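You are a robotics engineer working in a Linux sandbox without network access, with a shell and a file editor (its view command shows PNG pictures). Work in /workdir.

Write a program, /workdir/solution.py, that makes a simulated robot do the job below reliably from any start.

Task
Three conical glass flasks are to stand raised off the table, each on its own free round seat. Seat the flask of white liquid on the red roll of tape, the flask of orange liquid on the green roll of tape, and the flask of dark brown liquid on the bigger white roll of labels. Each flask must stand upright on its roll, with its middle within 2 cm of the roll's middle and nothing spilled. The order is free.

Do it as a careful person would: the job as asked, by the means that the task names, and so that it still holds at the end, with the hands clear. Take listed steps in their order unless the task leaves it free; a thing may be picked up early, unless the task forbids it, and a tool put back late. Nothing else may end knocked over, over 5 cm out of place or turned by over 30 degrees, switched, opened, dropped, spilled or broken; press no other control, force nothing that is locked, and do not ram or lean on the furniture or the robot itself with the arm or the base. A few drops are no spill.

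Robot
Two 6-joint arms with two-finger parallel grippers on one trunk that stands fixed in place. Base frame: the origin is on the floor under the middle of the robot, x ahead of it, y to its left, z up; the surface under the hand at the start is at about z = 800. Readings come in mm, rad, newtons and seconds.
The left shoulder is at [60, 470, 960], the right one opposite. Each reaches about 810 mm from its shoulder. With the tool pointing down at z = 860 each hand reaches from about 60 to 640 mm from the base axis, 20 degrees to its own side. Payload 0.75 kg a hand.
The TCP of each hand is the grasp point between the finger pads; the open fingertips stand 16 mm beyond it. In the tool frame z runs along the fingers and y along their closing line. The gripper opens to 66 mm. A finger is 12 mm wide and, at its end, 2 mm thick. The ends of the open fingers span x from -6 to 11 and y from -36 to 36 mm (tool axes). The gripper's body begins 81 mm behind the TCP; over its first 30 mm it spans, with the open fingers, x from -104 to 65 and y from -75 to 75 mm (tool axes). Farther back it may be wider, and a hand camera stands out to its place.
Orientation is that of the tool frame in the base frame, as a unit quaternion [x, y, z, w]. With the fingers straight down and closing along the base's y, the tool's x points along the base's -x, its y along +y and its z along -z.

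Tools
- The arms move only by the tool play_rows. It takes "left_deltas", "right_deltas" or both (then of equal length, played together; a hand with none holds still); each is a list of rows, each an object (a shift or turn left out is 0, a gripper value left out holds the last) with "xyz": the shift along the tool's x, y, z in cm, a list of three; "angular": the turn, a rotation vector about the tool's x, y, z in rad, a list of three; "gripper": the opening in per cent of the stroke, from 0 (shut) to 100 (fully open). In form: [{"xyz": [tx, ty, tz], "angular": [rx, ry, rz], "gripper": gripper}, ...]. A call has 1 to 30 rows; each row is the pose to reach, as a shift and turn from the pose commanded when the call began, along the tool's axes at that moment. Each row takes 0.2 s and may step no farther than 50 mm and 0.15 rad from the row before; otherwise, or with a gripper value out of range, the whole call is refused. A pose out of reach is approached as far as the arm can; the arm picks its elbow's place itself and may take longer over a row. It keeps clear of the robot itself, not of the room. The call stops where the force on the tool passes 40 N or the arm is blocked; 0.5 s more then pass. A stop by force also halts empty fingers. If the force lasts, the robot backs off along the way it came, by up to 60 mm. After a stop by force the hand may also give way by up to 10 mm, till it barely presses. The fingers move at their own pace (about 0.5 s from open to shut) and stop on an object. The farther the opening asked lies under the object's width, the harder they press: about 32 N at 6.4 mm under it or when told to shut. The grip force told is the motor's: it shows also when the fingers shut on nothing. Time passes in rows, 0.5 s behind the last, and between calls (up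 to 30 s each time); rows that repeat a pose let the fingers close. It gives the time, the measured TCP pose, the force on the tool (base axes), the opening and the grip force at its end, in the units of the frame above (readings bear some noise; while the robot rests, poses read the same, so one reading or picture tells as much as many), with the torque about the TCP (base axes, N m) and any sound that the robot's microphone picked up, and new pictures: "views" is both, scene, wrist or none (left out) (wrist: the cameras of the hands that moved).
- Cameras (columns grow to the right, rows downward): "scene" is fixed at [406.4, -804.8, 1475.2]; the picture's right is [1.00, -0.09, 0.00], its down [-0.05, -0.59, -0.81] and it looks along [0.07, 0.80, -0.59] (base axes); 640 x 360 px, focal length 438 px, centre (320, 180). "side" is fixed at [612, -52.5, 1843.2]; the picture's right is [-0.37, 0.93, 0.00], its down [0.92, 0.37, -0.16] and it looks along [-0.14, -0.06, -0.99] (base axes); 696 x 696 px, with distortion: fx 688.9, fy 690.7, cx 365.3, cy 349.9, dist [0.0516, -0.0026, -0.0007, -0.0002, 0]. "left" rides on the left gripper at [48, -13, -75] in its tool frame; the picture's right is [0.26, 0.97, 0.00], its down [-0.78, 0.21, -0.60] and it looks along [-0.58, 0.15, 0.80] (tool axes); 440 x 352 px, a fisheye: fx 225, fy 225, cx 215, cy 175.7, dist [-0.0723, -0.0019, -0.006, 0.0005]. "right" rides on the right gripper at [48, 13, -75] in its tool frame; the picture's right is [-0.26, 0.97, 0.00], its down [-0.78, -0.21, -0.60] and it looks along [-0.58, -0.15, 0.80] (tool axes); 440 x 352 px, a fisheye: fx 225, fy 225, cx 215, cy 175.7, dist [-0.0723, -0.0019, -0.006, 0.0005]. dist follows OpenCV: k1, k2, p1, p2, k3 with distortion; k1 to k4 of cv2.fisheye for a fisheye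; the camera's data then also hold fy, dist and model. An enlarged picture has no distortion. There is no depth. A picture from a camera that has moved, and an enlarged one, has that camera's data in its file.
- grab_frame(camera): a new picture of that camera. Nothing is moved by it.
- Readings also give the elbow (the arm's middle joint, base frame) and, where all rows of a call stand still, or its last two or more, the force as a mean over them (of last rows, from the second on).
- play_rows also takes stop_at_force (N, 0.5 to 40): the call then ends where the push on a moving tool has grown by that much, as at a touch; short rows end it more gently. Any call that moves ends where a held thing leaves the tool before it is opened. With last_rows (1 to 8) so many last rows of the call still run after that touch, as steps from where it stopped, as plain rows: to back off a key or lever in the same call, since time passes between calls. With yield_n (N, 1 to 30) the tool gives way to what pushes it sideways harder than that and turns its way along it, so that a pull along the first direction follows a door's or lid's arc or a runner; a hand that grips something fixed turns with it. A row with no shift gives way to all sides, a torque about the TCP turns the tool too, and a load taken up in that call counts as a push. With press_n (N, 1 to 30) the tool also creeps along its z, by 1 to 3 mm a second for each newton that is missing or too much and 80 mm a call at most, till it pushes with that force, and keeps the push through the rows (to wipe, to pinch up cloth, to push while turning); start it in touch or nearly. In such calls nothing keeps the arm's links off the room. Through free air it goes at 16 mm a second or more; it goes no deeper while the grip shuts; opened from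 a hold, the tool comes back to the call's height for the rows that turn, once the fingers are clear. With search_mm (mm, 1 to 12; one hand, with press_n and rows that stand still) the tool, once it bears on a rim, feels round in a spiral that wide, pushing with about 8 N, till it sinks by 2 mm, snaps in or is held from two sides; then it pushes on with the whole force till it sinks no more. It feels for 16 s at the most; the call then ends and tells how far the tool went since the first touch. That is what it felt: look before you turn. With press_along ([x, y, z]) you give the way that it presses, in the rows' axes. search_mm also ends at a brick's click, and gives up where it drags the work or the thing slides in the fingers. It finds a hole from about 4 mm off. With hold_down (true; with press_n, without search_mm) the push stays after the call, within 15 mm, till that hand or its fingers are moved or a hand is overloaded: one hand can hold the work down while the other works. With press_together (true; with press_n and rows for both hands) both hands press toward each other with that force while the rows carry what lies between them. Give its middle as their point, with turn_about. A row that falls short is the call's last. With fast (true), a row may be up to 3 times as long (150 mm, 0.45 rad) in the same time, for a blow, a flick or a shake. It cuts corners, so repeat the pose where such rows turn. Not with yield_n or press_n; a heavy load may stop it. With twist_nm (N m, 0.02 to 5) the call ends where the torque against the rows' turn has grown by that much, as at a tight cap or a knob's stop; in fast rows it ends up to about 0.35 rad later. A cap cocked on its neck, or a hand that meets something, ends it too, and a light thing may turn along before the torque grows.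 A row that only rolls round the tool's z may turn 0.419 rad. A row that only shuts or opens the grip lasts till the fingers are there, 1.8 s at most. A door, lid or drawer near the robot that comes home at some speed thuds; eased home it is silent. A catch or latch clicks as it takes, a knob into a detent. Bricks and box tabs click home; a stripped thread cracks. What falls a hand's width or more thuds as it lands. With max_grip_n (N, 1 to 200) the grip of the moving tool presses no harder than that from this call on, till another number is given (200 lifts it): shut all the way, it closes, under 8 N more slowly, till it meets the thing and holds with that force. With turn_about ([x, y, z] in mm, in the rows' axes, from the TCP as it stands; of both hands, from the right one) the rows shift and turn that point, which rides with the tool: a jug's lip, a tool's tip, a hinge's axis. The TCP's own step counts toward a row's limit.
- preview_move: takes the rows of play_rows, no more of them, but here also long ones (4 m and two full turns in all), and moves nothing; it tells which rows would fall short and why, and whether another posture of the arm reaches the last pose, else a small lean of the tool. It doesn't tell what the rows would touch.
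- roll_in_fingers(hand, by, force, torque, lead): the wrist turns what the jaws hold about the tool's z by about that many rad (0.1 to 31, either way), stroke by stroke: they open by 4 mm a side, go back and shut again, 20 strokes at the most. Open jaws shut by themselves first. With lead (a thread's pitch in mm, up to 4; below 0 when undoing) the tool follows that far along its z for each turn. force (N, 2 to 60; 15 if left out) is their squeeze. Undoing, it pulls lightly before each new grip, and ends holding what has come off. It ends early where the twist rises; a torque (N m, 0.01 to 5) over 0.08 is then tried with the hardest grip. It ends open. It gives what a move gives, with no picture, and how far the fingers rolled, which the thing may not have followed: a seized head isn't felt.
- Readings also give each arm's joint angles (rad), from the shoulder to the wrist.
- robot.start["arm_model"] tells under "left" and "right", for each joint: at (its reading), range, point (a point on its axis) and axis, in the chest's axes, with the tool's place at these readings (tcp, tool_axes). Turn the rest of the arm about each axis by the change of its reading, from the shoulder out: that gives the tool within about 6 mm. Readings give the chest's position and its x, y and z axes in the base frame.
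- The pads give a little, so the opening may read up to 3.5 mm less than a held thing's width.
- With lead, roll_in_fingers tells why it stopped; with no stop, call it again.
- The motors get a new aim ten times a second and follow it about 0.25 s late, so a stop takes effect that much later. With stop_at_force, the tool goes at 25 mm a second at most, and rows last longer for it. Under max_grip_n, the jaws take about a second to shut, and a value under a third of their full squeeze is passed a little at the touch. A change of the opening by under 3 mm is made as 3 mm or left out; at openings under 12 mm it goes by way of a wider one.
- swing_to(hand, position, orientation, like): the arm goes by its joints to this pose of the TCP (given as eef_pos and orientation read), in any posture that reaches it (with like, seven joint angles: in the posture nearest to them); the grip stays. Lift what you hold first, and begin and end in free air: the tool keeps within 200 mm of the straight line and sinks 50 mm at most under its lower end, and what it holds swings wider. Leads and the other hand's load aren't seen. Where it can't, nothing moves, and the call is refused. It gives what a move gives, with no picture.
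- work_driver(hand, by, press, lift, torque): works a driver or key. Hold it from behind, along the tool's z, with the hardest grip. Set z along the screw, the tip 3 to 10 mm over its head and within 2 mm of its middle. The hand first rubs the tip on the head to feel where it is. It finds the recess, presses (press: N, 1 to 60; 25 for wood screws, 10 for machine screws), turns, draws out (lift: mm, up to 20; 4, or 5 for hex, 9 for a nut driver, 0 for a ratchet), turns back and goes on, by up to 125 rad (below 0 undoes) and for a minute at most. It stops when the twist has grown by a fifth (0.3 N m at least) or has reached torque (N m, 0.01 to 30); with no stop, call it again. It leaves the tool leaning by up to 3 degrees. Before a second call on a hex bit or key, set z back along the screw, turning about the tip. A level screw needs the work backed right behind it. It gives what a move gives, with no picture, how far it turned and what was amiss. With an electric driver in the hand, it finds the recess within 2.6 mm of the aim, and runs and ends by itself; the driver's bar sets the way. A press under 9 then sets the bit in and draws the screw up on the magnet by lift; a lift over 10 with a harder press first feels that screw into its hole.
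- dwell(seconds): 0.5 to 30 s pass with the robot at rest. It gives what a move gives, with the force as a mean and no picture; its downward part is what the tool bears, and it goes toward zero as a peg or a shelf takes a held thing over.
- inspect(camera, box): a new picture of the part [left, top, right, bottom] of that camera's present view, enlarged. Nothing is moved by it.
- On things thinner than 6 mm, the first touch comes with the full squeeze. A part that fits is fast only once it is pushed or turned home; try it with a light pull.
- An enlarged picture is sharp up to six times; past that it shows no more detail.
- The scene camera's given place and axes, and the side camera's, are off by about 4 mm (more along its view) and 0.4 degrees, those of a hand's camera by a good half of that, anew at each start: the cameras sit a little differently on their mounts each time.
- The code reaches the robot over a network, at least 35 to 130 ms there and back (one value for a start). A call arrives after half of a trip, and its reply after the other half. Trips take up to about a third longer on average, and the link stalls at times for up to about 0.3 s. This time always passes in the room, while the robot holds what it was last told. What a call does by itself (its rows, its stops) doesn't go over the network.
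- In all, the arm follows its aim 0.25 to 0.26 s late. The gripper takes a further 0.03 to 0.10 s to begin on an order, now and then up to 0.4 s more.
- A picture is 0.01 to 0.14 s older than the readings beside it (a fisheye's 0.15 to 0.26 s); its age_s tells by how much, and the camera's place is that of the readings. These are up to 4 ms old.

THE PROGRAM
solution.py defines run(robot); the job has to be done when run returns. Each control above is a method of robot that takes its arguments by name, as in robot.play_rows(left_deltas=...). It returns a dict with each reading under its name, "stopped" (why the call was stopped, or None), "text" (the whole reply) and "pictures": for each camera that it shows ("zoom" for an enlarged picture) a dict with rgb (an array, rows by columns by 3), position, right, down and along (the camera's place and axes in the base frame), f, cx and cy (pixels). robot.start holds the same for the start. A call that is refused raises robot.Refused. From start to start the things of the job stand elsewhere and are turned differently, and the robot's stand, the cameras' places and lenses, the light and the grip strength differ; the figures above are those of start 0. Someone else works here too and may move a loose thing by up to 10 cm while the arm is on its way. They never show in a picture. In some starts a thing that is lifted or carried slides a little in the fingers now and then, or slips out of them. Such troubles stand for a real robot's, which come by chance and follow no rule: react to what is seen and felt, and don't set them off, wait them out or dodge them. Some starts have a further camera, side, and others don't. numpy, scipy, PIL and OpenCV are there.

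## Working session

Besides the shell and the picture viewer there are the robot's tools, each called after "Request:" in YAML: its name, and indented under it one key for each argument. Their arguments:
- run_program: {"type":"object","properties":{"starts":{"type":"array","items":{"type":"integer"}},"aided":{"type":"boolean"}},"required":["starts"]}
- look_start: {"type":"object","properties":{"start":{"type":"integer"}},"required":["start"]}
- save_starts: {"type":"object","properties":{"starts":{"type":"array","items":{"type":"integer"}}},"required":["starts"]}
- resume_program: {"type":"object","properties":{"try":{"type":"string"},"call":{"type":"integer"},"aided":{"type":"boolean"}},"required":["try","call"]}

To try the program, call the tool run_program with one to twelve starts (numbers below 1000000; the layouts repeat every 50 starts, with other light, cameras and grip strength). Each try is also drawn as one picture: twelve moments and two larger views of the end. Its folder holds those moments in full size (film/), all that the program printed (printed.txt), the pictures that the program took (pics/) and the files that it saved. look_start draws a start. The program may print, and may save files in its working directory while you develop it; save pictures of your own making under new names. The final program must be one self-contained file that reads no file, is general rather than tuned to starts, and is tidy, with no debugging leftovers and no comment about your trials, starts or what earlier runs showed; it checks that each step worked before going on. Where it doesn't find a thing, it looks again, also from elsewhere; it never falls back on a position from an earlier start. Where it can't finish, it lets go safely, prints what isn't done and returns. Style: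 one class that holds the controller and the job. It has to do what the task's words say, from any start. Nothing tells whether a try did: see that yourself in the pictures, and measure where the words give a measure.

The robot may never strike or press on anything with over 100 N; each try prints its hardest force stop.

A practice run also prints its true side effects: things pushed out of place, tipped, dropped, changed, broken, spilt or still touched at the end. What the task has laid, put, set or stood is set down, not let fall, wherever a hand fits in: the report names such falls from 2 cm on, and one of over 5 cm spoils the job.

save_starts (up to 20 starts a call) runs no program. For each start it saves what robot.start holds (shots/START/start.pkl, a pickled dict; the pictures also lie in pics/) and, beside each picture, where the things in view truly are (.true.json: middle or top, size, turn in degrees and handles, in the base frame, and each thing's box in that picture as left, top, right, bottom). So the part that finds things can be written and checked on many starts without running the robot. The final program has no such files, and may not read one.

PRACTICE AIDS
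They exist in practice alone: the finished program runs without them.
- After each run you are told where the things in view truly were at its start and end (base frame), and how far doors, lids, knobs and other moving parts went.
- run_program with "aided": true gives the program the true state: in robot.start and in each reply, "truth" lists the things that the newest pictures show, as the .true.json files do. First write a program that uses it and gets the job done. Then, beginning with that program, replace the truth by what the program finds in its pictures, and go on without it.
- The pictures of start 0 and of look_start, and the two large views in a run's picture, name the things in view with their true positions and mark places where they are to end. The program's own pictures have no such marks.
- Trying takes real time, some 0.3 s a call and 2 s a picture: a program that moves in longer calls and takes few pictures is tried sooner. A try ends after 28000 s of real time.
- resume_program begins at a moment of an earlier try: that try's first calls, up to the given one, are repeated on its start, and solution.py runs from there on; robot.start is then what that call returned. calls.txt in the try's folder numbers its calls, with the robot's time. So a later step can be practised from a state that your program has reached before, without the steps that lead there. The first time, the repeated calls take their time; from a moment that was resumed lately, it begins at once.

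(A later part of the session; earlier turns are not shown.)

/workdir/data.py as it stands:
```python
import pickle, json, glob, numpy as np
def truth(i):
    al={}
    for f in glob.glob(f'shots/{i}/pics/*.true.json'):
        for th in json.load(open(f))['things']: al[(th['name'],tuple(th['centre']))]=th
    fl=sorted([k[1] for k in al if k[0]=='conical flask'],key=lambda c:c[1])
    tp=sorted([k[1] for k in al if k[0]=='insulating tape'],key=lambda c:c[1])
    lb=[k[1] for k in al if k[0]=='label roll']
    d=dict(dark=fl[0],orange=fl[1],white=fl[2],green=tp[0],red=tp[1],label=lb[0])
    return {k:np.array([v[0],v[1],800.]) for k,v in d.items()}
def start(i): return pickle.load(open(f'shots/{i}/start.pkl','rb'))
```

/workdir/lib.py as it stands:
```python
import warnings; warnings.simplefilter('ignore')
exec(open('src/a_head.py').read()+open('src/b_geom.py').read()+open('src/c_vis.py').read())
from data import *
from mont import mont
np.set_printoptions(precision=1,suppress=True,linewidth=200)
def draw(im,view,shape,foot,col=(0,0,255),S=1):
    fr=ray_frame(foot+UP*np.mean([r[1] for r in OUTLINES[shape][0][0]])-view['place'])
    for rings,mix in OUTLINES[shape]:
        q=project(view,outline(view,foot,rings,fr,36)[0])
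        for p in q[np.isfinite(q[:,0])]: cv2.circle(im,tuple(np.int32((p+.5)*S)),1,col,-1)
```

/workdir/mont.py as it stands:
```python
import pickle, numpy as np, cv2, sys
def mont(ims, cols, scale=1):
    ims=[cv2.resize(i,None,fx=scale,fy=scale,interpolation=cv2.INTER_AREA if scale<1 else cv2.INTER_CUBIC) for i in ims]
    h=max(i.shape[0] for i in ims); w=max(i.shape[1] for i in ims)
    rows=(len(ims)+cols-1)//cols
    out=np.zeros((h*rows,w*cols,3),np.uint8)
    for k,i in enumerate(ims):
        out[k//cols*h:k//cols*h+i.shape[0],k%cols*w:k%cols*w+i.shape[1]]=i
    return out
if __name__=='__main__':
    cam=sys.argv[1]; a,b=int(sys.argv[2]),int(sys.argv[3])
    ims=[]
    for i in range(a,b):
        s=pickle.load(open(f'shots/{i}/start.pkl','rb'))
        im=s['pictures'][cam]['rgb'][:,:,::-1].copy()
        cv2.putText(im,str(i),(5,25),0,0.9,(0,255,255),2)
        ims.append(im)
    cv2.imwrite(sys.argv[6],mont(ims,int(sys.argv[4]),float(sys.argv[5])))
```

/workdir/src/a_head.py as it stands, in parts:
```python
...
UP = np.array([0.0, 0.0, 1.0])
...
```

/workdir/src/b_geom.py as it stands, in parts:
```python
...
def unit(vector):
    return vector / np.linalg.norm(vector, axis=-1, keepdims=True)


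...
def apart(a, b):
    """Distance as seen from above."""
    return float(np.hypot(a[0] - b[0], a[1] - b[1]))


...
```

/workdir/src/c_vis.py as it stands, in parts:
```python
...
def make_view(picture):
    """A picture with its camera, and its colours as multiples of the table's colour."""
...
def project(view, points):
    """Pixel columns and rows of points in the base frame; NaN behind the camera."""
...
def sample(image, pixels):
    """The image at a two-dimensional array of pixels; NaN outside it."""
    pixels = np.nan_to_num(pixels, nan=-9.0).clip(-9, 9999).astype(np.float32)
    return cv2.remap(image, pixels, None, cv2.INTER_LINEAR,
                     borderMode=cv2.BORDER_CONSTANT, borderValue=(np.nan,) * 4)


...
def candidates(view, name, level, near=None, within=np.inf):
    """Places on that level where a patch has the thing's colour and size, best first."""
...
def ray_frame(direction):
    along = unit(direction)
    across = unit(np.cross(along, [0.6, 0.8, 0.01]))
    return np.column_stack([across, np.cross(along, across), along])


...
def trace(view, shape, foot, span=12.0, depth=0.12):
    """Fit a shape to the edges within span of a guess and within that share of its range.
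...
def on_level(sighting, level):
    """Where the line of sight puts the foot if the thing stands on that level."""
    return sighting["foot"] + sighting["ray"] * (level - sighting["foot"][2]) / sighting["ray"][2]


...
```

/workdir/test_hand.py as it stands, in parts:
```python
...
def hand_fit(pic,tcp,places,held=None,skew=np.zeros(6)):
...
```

```bash
cd /workdir && python test_hand.py runs/006_start5 8 2>&1 | tail -20
```

```text
orange high  rot [0.6 4.2 4.3] shift [11.6  5.1  3.4] neck in tool [-97.4  22.1 157.6] da:0.59/6 or:0.89/5 gr:1.00/1 re:0.80/-1 la:0.92/-0
orange d100  rot [-0.2  1.9  4.8] shift [10.2  9.6 -0.8] neck in tool [-0.9 20.1 90.8] da^:0.54/-11 or:0.84/1 or^:0.47/3 wh^:0.48/1 gr:0.70/3 re:0.92/-2 la:0.70/4
orange d45   rot [-0.6  1.6  4.4] shift [10.2 13.4 -2.2] neck in tool [-1.5 17.  35.3] da^:0.62/10 or:0.84/3 or^:0.44/4 wh^:0.37/4 gr:0.82/1 re:0.76/-2 la:0.75/-1
orange d0    rot [-0.1  2.8  3.9] shift [13.2 13.   2.1] neck in tool [-5.2 12.8 -5.8] da^:0.53/16 or:0.65/4 gr:0.95/1 re:0.59/-4 la:0.59/2
orange lift  rot [0. 0. 0.] shift [0. 0. 0.] neck in tool [ -1.1 -13.    0.8] 
orange short rot [0. 0. 0.] shift [0. 0. 0.] neck in tool [ -1.5 -11.    3.1] 
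orange over  rot [0. 0. 0.] shift [0. 0. 0.] neck in tool [ -4.2 -11.7   1.3] 
```

View /workdir/tmp/a.png

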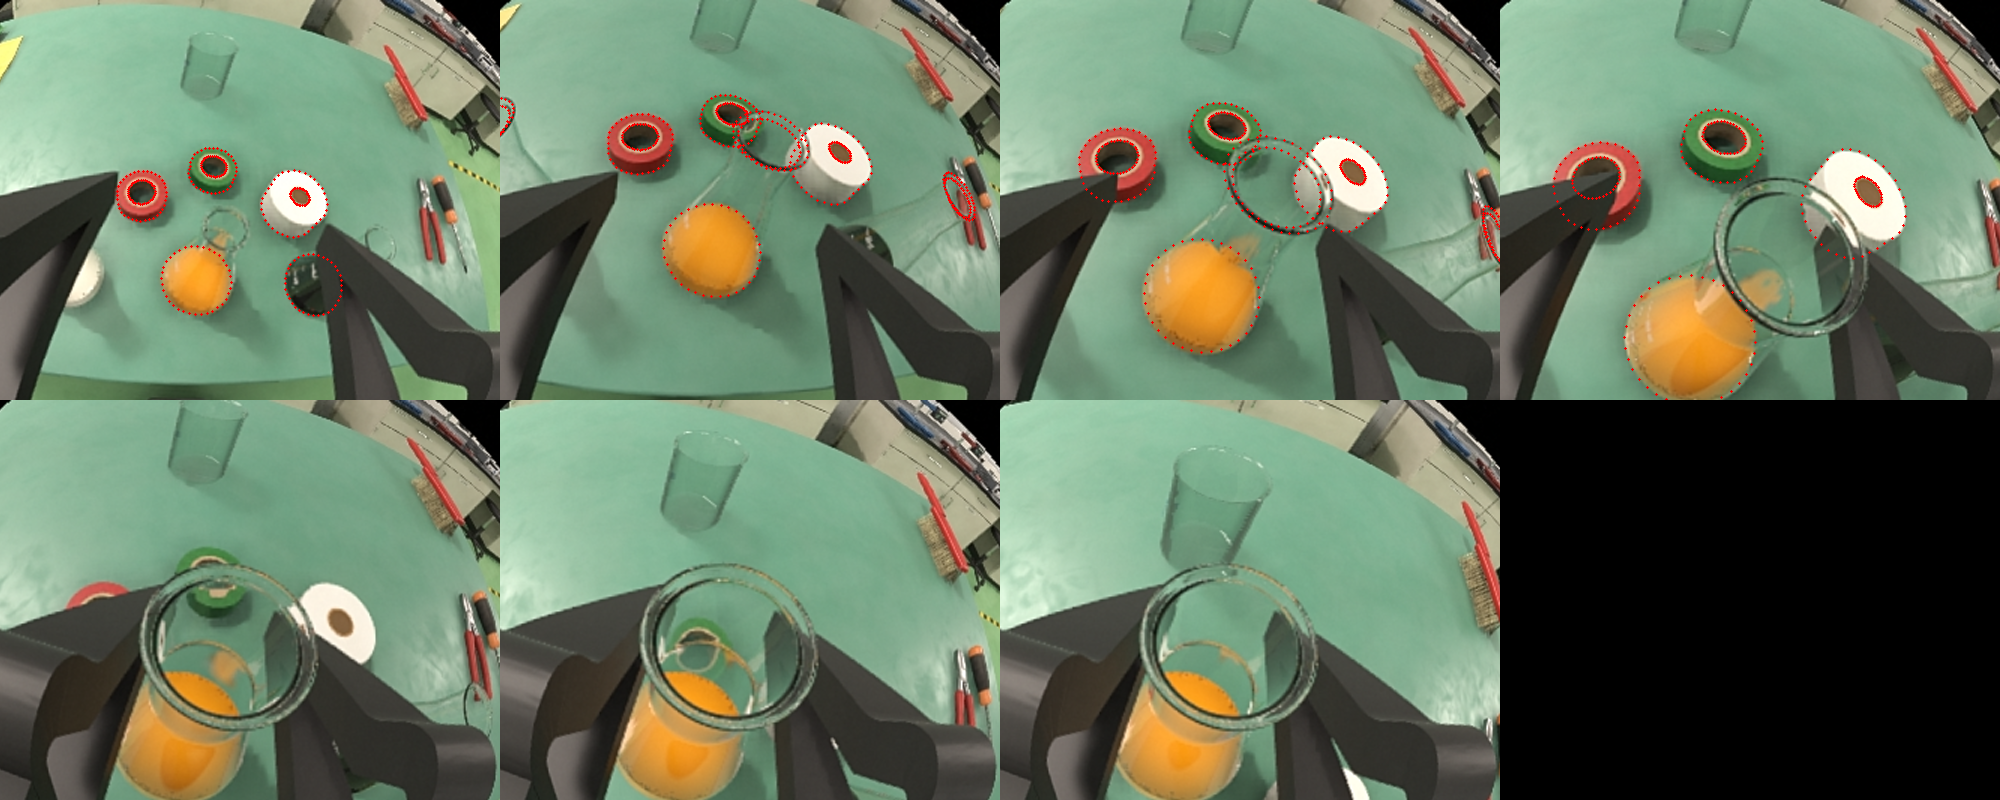

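```bash
cd /workdir && cat > dbg_white.py <<'EOF'
from lib import *
ims=[]
for i in (0,16,26,30,50,52,39):
    pic=start(i)['pictures']['scene']; v=make_view(pic); T=truth(i)
    im=cv2.resize(pic['rgb'][:,:,::-1],None,fx=3,fy=3,interpolation=cv2.INTER_CUBIC)
    for g,sc in candidates(v,'white',800):
        s=trace(v,'white',g,depth=.12)
        if s is None: continue
        p=on_level(s,800); r=np.linalg.norm(s['foot']-v['place'])/np.linalg.norm(p-v['place'])
        roll=trace(v,'label',on_level(s,812)-12*UP)
        print(i,g,'err %.0f'%apart(p,T['white']),'score %.2f sup %.2f ratio %.3f rollsup %.2f'%(sc,s['support'],r,roll['support'] if roll else -1))
        draw(im,v,'white',s['foot'],S=3)
    c=(project(v,T['white'])*3).astype(int)
    ims.append(im[max(0,c[1]-220):c[1]+100,max(0,c[0]-150):c[0]+150])
ims=[cv2.resize(a,(300,320)) for a in ims]
cv2.imwrite('tmp/a.png',mont(ims,4))
EOF
python dbg_white.py; cat fric.py; python fric.py 2>&1 | head -70
```

```text
0 [435. 429. 800.] err 393 score 0.84 sup 0.51 ratio 1.147 rollsup 0.16
0 [411.  69. 800.] err 13 score 0.48 sup 0.65 ratio 1.136 rollsup 0.38
0 [ 651. -312.  800.] err 430 score 0.32 sup 0.47 ratio 0.952 rollsup 0.78
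16 [414. 108. 800.] err 16 score 1.00 sup 0.88 ratio 1.133 rollsup 0.00
16 [444. 501. 800.] err 409 score 0.97 sup 0.59 ratio 1.179 rollsup 0.18
16 [ 585. -348.  800.] err 455 score 0.51 sup 0.97 ratio 0.986 rollsup 0.92
16 [ 582. -303.  800.] err 455 score 0.32 sup 0.97 ratio 0.986 rollsup 0.92
26 [414. 195. 800.] err 8 score 0.99 sup 0.86 ratio 1.175 rollsup 0.13
26 [453. 579. 800.] err 383 score 0.96 sup 0.52 ratio 1.190 rollsup 0.21
26 [ 693. -165.  800.] err 453 score 0.46 sup 0.45 ratio 1.017 rollsup 0.90
26 [ 651. -147.  800.] err 436 score 0.32 sup 0.96 ratio 0.983 rollsup 0.89
30 [450. 537. 800.] err 402 score 0.90 sup 0.49 ratio 1.148 rollsup 0.11
30 [420. 150. 800.] err 16 score 0.64 sup 0.70 ratio 1.115 rollsup 0.24
30 [ 642. -168.  800.] err 400 score 0.32 sup 0.65 ratio 1.065 rollsup 0.78
50 [414.  66. 800.] err 23 score 1.00 sup 0.87 ratio 1.135 rollsup 0.00
50 [450. 465. 800.] err 418 score 0.96 sup 0.54 ratio 1.162 rollsup 0.26
50 [ 672. -315.  800.] err 436 score 0.47 sup 0.50 ratio 1.010 rollsup 0.94
50 [ 645. -279.  800.] err 421 score 0.32 sup 0.95 ratio 0.973 rollsup 0.93
52 [432. 150. 800.] err 8 score 1.00 sup 0.87 ratio 1.153 rollsup 0.00
52 [468. 534. 800.] err 391 score 0.96 sup 0.56 ratio 1.166 rollsup 0.25
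52 [ 675. -174.  800.] err 399 score 0.50 sup 0.44 ratio 0.880 rollsup 0.85
52 [ 639. -147.  800.] err 391 score 0.30 sup 0.98 ratio 0.999 rollsup 0.85
39 [474. 195. 800.] err 5 score 0.93 sup 0.61 ratio 1.137 rollsup 0.33
39 [501. 561. 800.] err 384 score 0.93 sup 0.52 ratio 1.018 rollsup 0.16
39 [408. 687. 800.] err 483 score 0.61 sup 0.22 ratio 1.155 rollsup 0.07
39 [ 606. -144.  800.] err 383 score 0.39 sup 0.43 ratio 1.017 rollsup 0.81
39 [ 642. -117.  800.] err 361 score 0.33 sup 0.55 ratio 0.986 rollsup 0.35
from lib import *
import sys
L,M=pickle.load(open(sys.argv[1]+'/log.pkl','rb'))
s=start(2); arms={h:read_arm(s['arm_model'][h],np.array(s['chest position'])) for h in OUTWARD}
np.set_printoptions(precision=2,suppress=True,linewidth=200,formatter={'float':lambda x:f'{x:6.2f}'})
prev=None
for h,aim,rep in M[int(sys.argv[2]):int(sys.argv[3])]:
    qa=np.degrees(arm_postures(arms[h],aim[0][None],aim[1][None])[0][0])[[0,1,3,4,5,6]]; q=np.degrees(rep[h+'_joint angles'])[[0,1,3,4,5,6]]
    print(f"{rep['clock']:6.1f}",h[0],'dAim',qa-prev if prev is not None else '','lag',q-qa,int(rep[h+'_gripper_width']),f"{rep[h+'_eef_pos'][2]-aim[0][2]:.0f}"); prev=qa
Traceback (most recent call last):
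  File "/workdir/fric.py", line 3, in <module>
    L,M=pickle.load(open(sys.argv[1]+'/log.pkl','rb'))
                         ~~~~~~~~^^^
IndexError: list index out of range
```

View /workdir/tmp/a.png

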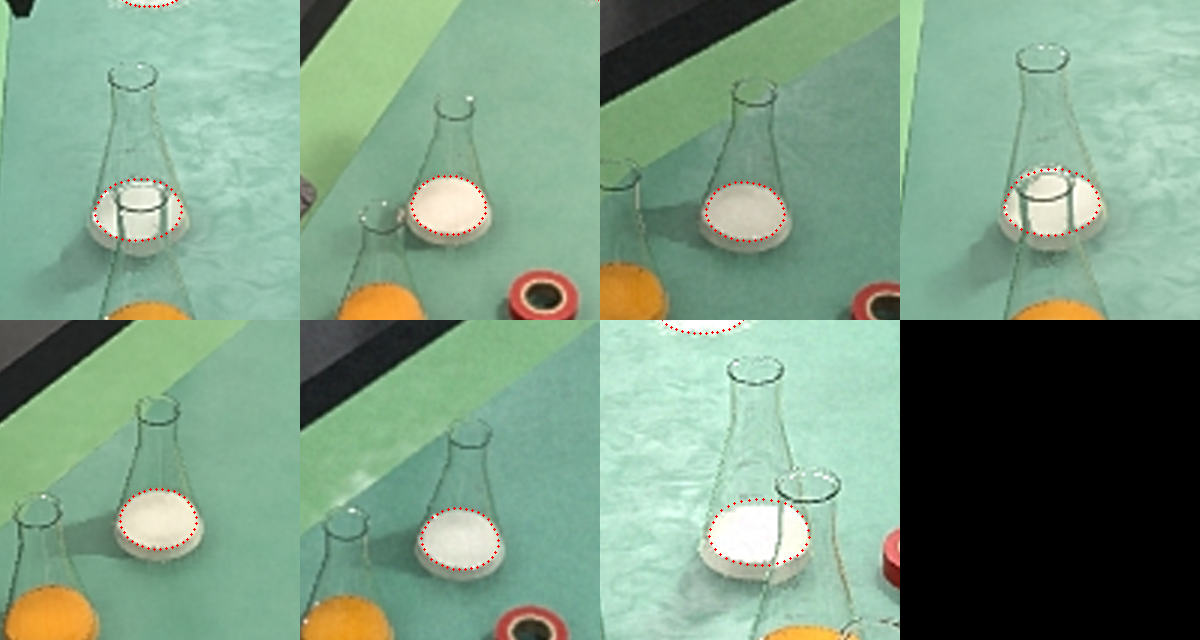

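```bash
cd /workdir && cat > dbg_rim.py <<'EOF'
from lib import *
ims=[]
for run in ('runs/006_start5','runs/006_start0'):
  L,M=pickle.load(open(run+'/log.pkl','rb'))
  for l in L:
    if l['tag'] not in ('d45','d0','lift'): continue
    h=l['hand']; pic=l['pictures'][h]
    im=cv2.resize(pic['rgb'][:,:,::-1],None,fx=2,fy=2,interpolation=cv2.INTER_CUBIC)
    ims.append(im[120:520,240:640])
cv2.imwrite('tmp/a.png',mont(ims[:15],5))
EOF
python dbg_rim.py; python fric.py runs/006_start5 0 45
```

```text
  12.9 l dAim  lag [ -0.38  -0.31   1.21  -0.09   0.06   0.20] 65 -6
  15.0 l dAim [ -0.00   8.44  13.68 -14.79  -8.22  25.27] lag [ -0.15  -0.04   0.03   0.20   0.21  -0.02] 65 -1
  16.5 l dAim [ -5.89   6.96  -4.54  -4.53  -5.28   1.84] lag [  0.24   0.22   0.90   0.02   0.16   0.20] 65 -7
  17.4 l dAim [ -0.17  -0.12  -0.95   0.03  -0.14  -0.24] lag [  0.06   0.46   0.53   0.22   0.19   0.03] 65 -7
  19.1 l dAim [ -4.22   6.11  -5.09  -2.95  -3.58   0.77] lag [  0.33   0.25   0.74   0.65   0.39  -0.34] 65 -8
  20.5 l dAim [  0.00   0.00   0.00   0.00   0.00   0.00] lag [  0.33   0.30   0.40   0.42   0.28  -0.11] 31 -7
  22.1 l dAim [ -0.17  -4.60  -1.75   7.80   1.25 -10.67] lag [  0.10   2.61   0.26  -0.04  -0.35   0.07] 31 -27
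  23.4 l dAim [ -0.06  -2.47  -0.53   0.00   0.29  -0.07] lag [ -0.24   2.50   0.68  -0.15  -0.63   0.03] 31 -28
  25.1 l dAim [ -5.20   7.51 -12.19   4.78  -0.24  -7.26] lag [ -0.08  -0.03   0.60   0.16  -0.39  -0.22] 31 -5
  27.4 l dAim [ -6.24  14.72 -25.75  10.63   3.63 -14.95] lag [ -0.14   0.15   0.63   0.13  -0.53  -0.05] 31 -6
  28.6 l dAim [  0.20   1.83   0.06  -0.25   0.52  -0.39] lag [ -0.34   0.44  -0.00   0.60  -0.24  -0.29] 31 -6
  30.3 l dAim [ -0.00   1.15   1.81  -2.48  -1.40   3.59] lag [ -0.34   0.27  -0.95   1.14   0.12  -1.19] 31 1
  31.1 l dAim [  0.23  -0.14   1.47  -1.07  -0.55   1.08] lag [ -0.34   0.53  -1.10   0.83   0.27  -0.73] 31 1
  31.9 l dAim [  0.00   0.27   0.29  -0.51  -0.24   0.72] lag [ -0.34   0.43  -0.99   0.65   0.23  -0.47] 31 1
  32.8 l dAim [  0.00   0.28   0.28  -0.51  -0.24   0.71] lag [ -0.22   0.38  -1.15   0.53   0.35  -0.67] 31 3
  33.6 l dAim [  0.00   0.29   0.26  -0.51  -0.23   0.71] lag [ -0.22   0.09  -1.30   0.35   0.29  -0.81] 31 7
  34.4 l dAim [  0.00   0.29   0.25  -0.51  -0.22   0.71] lag [ -0.17  -0.09  -1.26   0.05   0.34  -0.89] 31 11
  35.7 l dAim [  0.00   0.00   0.00   0.00   0.00   0.00] lag [ -0.17   0.09  -0.75   0.17  -0.40  -0.60] 65 3
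  38.5 l dAim [  6.39 -15.85   9.48   4.80   8.43  -4.00] lag [ -0.31   2.53  -0.43   0.58  -0.18  -0.32] 65 -25
  42.5 l dAim [-54.44 -76.65  65.68  13.59  -6.21 -23.42] lag [  1.31  -0.01   0.59  -0.47   1.34   1.09] 65 -5
  45.4 l dAim [ 65.53  35.14 -23.50 -14.91  18.79  32.11] lag [  0.29  -0.37   1.17  -0.11   0.59   1.02] 65 -4
  47.5 l dAim [  0.00  10.50  14.70 -13.51  -9.09  27.09] lag [  0.17  -0.27  -0.40   0.57   0.28  -0.06] 65 3
  49.0 l dAim [ -8.35   7.11  -2.29  -8.21  -7.10   4.61] lag [  0.50  -0.34   0.68   0.82   0.28  -0.20] 65 -1
  49.8 l dAim [ -0.49   0.39  -0.55  -0.83  -0.37   0.29] lag [  0.53  -0.04   0.55   0.45   0.47   0.14] 65 -2
  51.7 l dAim [ -5.86   6.38  -3.45  -6.75  -4.29   3.88] lag [  0.26  -0.12   0.45   0.89   0.24  -0.36] 65 -2
  53.3 l dAim [  0.00   0.00   0.00   0.00   0.00   0.00] lag [  0.26   0.05   0.28   0.38   0.24  -0.07] 31 -3
  55.3 l dAim [  0.02  -8.94  -4.08  13.80   1.24 -19.01] lag [  0.12   1.89   0.63  -0.42  -0.26   0.95] 31 -18
  56.4 l dAim [ -0.13  -1.81  -0.80   0.39   0.22  -1.07] lag [  0.20   1.93   0.63  -0.01  -0.31   0.64] 31 -19
  57.9 l dAim [ -2.19   5.44  -7.04   0.37  -3.09  -3.34] lag [  0.09  -0.31   0.56   0.42  -0.02   0.08] 31 -2
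  60.4 l dAim [ -3.89  14.71 -17.22   1.15  -6.53  -6.50] lag [  0.03  -0.12   0.31   0.76   0.21  -0.52] 31 -2
  61.4 l dAim [ -0.06   1.61   0.16  -0.91  -0.38   0.77] lag [  0.09  -0.07   0.03  -0.04   0.13   0.31] 31 -0
  62.2 l dAim [  0.03  -0.12   0.29   0.79   0.21  -0.90] lag [  0.06   0.17  -0.25   0.48  -0.08  -0.11] 31 -1
  63.9 l dAim [ -0.00   1.84   1.32  -4.31  -0.63   5.30] lag [  0.06   0.05  -0.65   0.89   0.21  -0.43] 31 2
  64.7 l dAim [  0.09  -0.02   0.60  -0.99   0.03   0.97] lag [ -0.03   0.18  -0.45   0.28   0.18   0.21] 31 2
  65.5 l dAim [  0.00   0.39   0.23  -0.87  -0.09   1.06] lag [ -0.03  -0.05  -0.39   0.58  -0.14  -0.23] 31 2
  66.4 l dAim [  0.00   0.40   0.22  -0.87  -0.08   1.06] lag [ -0.03  -0.05  -0.38   0.53  -0.12  -0.08] 31 2
  67.2 l dAim [  0.00   0.41   0.21  -0.87  -0.07   1.06] lag [ -0.03  -0.34  -0.53   0.30  -0.05  -0.40] 31 6
  68.1 l dAim [  0.00   0.41   0.20  -0.86  -0.06   1.06] lag [ -0.03  -0.64  -0.50   0.02   0.01  -0.43] 31 10
  69.3 l dAim [  0.00   0.00   0.00   0.00   0.00   0.00] lag [ -0.03  -0.18  -0.21  -0.26   0.01   0.26] 65 4
  72.1 l dAim [  7.85 -17.30   6.11  15.41   9.30 -14.35] lag [ -0.04   2.45  -0.59   0.03   0.10   0.23] 65 -17
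  76.0 l dAim [-52.56 -56.56  34.92  21.98   1.97 -34.10] lag [  1.19   0.17   0.25  -0.35   0.82   0.92] 65 -4
  80.1 l dAim [ 72.13  74.77 -75.67  -6.96  13.11  11.72] lag [  0.05  -0.29   1.43  -0.78   0.32   0.72] 65 -6
  82.3 l dAim [  0.00   4.78  15.81 -13.05 -10.08  22.18] lag [  0.05   0.14  -0.33  -0.05   0.60  -0.20] 65 1
  83.8 l dAim [ -4.28   7.75  -8.28   0.35  -3.50  -2.74] lag [  0.26   0.18   0.73  -0.17   0.60   0.36] 65 -7
  84.6 l dAim [ -0.32  -0.23  -0.68   0.21  -0.65  -0.41] lag [  0.29   0.53   0.61  -0.22   0.34   0.48] 65 -10
```

View /workdir/tmp/a.png

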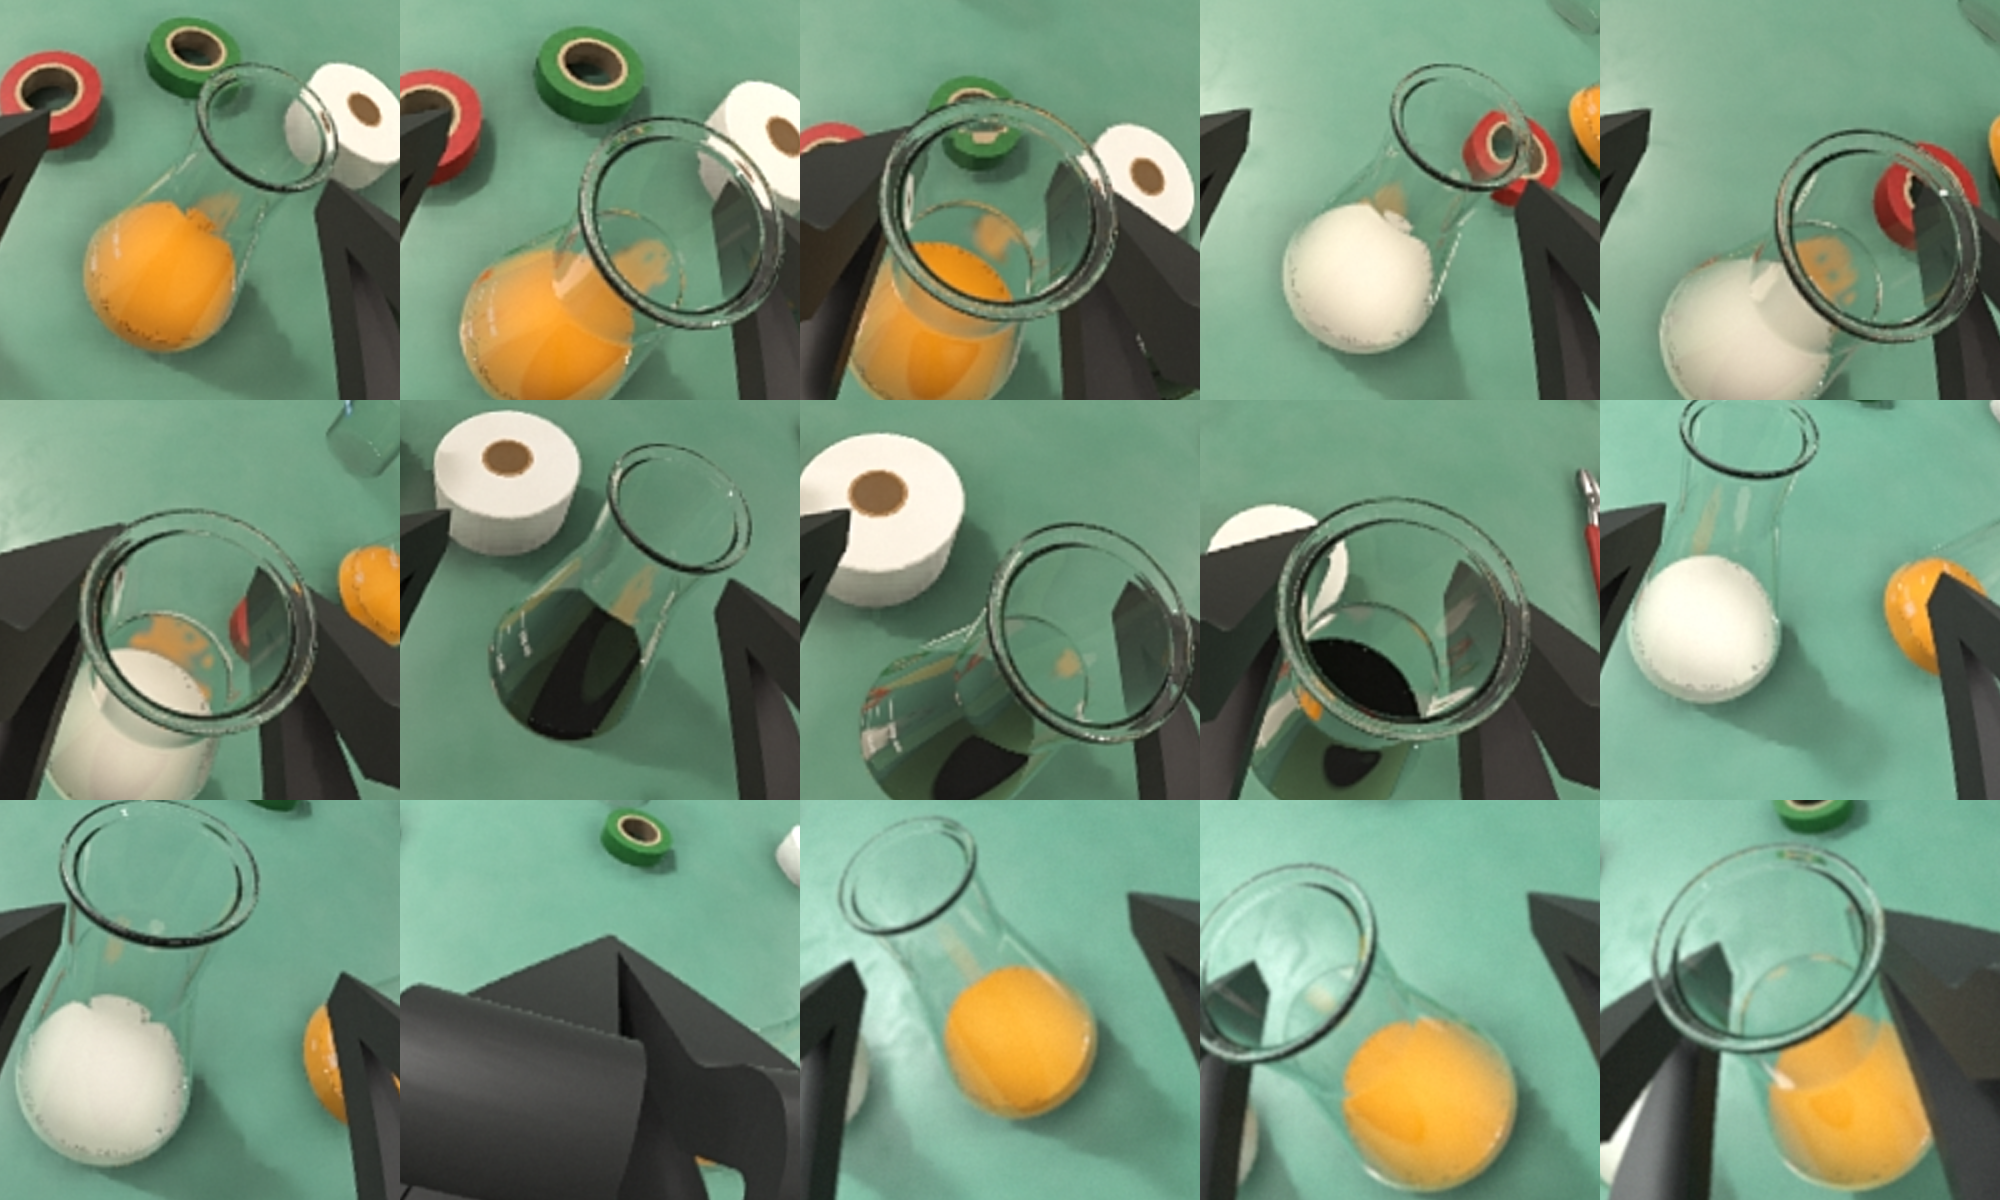

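```bash
cd /workdir && cat > rim_dev.py <<'EOF'
from lib import *
from test_hand import hand_fit
from scipy.optimize import minimize
A=np.linspace(0,2*np.pi,64,endpoint=False); C=np.column_stack([np.cos(A),np.sin(A),0*A])
def ring_score(v,centres,r,dz,img):
    P=project(v,centres[:,None]+r*C+dz*UP)
    return np.nan_to_num(sample(img,P)).mean(1)
def search(v,top,rings,span=14,depth=12):
    img=np.minimum(v['lines']/0.15,1).astype(np.float32)
    fr=ray_frame(top-v['place'])
    for sp,de,n,m,blur in ((span,depth,29,9,1.2),(1.5,4,13,17,0)):
        im=cv2.GaussianBlur(img,(0,0),blur) if blur else img
        g=np.array(list(itertools.product(np.linspace(-sp,sp,n),np.linspace(-sp,sp,n),np.linspace(-de,de,m))))
        cs=top+g@fr.T
        sc=sum(w*ring_score(v,cs,r,dz,im) for r,dz,w in rings)
        top=cs[sc.argmax()]
    return top,sc.max(),img
ims=[]
for run in ('runs/006_start5','runs/006_start0'):
  L,M=pickle.load(open(run+'/log.pkl','rb'))
  for l in L:
    if l['tag'] not in ('d100','d45','d0','back'): continue
    h=l['hand']; pic=l['pictures'][h]; tcp=np.array(l['reading'][h+'_eef_pos'])
    v,x,fit,S,_=hand_fit(pic,tcp,l['places'],None)
    top=l['places'][l['flask']]+145*UP
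    t,sc,img=search(v,top,[(19.2,0,1),(16,-2.5,.6)])
    ray=unit(top-v['place'])
    rs=np.arange(14,22,.25); dzs=np.arange(-6,2,.5)
    prof=np.array([[ring_score(v,t[None],r,dz,img)[0] for r in rs] for dz in dzs])
    inner=prof[:,rs<17.6]; k=np.unravel_index(inner.argmax(),inner.shape)
    outer=prof[:,rs>18]; k2=np.unravel_index(outer.argmax(),outer.shape)
    print(l['flask'],l['tag'],'n',len([1 for n,s in S if 'rim' not in s]),'dist %.0f'%np.linalg.norm(top-v['place']),'off',t-top,'range %.1f'%((t-top)@ray),'sc %.2f'%sc,'inner',rs[k[1]],dzs[k[0]],'%.2f'%inner.max(),'outer',rs[rs>18][k2[1]],dzs[k2[0]],'%.2f'%outer.max())
    im=cv2.resize(pic['rgb'][:,:,::-1],None,fx=2,fy=2,interpolation=cv2.INTER_CUBIC)
    for r,dz in ((19.2,0),(16,-2.5)):
        for p in project(v,t+r*C[::2]+dz*UP): cv2.circle(im,tuple(np.int32((p+.5)*2)),1,(0,0,255),-1)
    c=np.int32(project(v,t)*2); im=cv2.copyMakeBorder(im,150,150,150,150,0)
    ims.append(im[c[1]:c[1]+300,c[0]:c[0]+300])
cv2.imwrite('tmp/a.png',mont(ims[:24],6))
EOF
python rim_dev.py
```

```text
orange d100 n 4 dist 163 off [ 2.1 -3.2 -2.4] range 4.0 sc 1.08 inner 16.5 -3.5 0.69 outer 19.0 0.0 0.73
orange d45 n 4 dist 111 off [-0.  -0.8 -1.6] range 1.5 sc 1.23 inner 16.25 -2.5 0.71 outer 19.0 0.5 0.81
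orange d0 n 4 dist 75 off [ 2.7 -2.7 -0.1] range 2.0 sc 1.03 inner 16.5 -1.5 0.71 outer 19.25 0.0 0.66
orange back n 2 dist 163 off [-1.3 -3.7  2.1] range -2.0 sc 0.98 inner 16.25 -3.0 0.68 outer 19.0 0.5 0.61
white d100 n 4 dist 168 off [ 2.3 -1.3 -1. ] range 2.5 sc 1.14 inner 16.5 -3.5 0.69 outer 19.0 0.5 0.75
white d45 n 3 dist 112 off [ 0.8 -2.2 -0. ] range 1.0 sc 1.05 inner 16.0 -3.0 0.60 outer 19.0 0.0 0.72
white d0 n 3 dist 76 off [ 3.2 -3.3 -0.3] range 2.5 sc 0.96 inner 16.25 -3.0 0.51 outer 19.0 0.0 0.69
white back n 2 dist 169 off [-3.5 -6.5 -2.6] range -0.0 sc 0.99 inner 16.25 -3.0 0.70 outer 19.0 0.0 0.60
dark d100 n 4 dist 164 off [ 3.  -1.2 -2.5] range 4.0 sc 1.10 inner 16.5 -3.5 0.63 outer 19.25 0.0 0.74
dark d45 n 4 dist 108 off [ 3.1 -3.2 -0.1] range 3.0 sc 1.16 inner 16.25 -2.5 0.63 outer 19.0 0.5 0.80
dark d0 n 3 dist 72 off [ 0.2 -2.5 -0.9] range 2.0 sc 1.14 inner 16.25 -2.5 0.75 outer 19.25 0.0 0.70
dark back n 1 dist 178 off [-6.  -6.1  3. ] range -5.0 sc 0.96 inner 16.25 -3.0 0.69 outer 19.0 0.0 0.57
white d100 n 6 dist 180 off [ 2.1 -1.6 -3.3] range 4.0 sc 1.07 inner 16.5 -3.0 0.66 outer 19.0 0.0 0.69
white d45 n 6 dist 122 off [ 1.2 -1.5 -2.1] range 2.5 sc 1.14 inner 16.5 -3.0 0.65 outer 18.75 0.5 0.79
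white d0 n 5 dist 85 off [ 0.4 -0.4 -0.2] range 0.5 sc 1.17 inner 16.5 -3.0 0.62 outer 19.0 0.5 0.84
white back n 0 dist 171 off [13.2 16.4 -8.4] range 16.0 sc 0.04 inner 17.0 -3.5 0.03 outer 18.25 -5.0 0.03
orange d100 n 3 dist 169 off [ 2.3  1.3 -2.3] range 3.5 sc 0.94 inner 16.5 -3.0 0.61 outer 18.75 0.5 0.61
orange d45 n 3 dist 116 off [1.3 1.5 0.5] range 1.0 sc 0.99 inner 16.5 -3.0 0.60 outer 19.0 0.5 0.68
orange d0 n 3 dist 80 off [4.1 0.7 5. ] range -2.0 sc 0.87 inner 17.0 -4.0 0.54 outer 19.25 0.0 0.62
orange back n 1 dist 184 off [-0.5  7.9 -0.5] range 0.0 sc 0.72 inner 16.25 -3.5 0.58 outer 18.75 0.5 0.41
dark d100 n 3 dist 167 off [ 3.2 -0.2 -2.5] range 4.0 sc 0.90 inner 16.5 -3.5 0.60 outer 19.0 0.0 0.58
dark d45 n 3 dist 116 off [3.4 0.1 0.5] range 2.0 sc 0.99 inner 16.5 -3.0 0.60 outer 19.0 0.5 0.66
dark d0 n 1 dist 296 off [  7.9 -12.4  22.8] range -16.0 sc 0.00 inner 14.0 -6.0 0.00 outer 18.25 -6.0 0.00
dark back n 1 dist 181 off [ 4.7  7.4 -1.4] range 2.0 sc 0.79 inner 16.75 -3.5 0.58 outer 19.0 0.5 0.50Traceback (most recent call last):
  File "/workdir/rim_dev.py", line 38, in <module>
    cv2.imwrite('tmp/a.png',mont(ims[:24],6))
                            ~~~~^^^^^^^^^^^^
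  File "/workdir/mont.py", line 3, in mont
    ims=[cv2.resize(i,None,fx=scale,fy=scale,interpolation=cv2.INTER_AREA if scale<1 else cv2.INTER_CUBIC) for i in ims]
         ~~~~~~~~~~^^^^^^^^^^^^^^^^^^^^^^^^^^^^^^^^^^^^^^^^^^^^^^^^^^^^^^^^^^^^^^^^^^^^^^^^^^^^^^^^^^^^^^^
cv2.error: OpenCV(4.12.0) /io/opencv/modules/imgproc/src/resize.cpp:4208: error: (-215:Assertion failed) !ssize.empty() in function 'resize'
```

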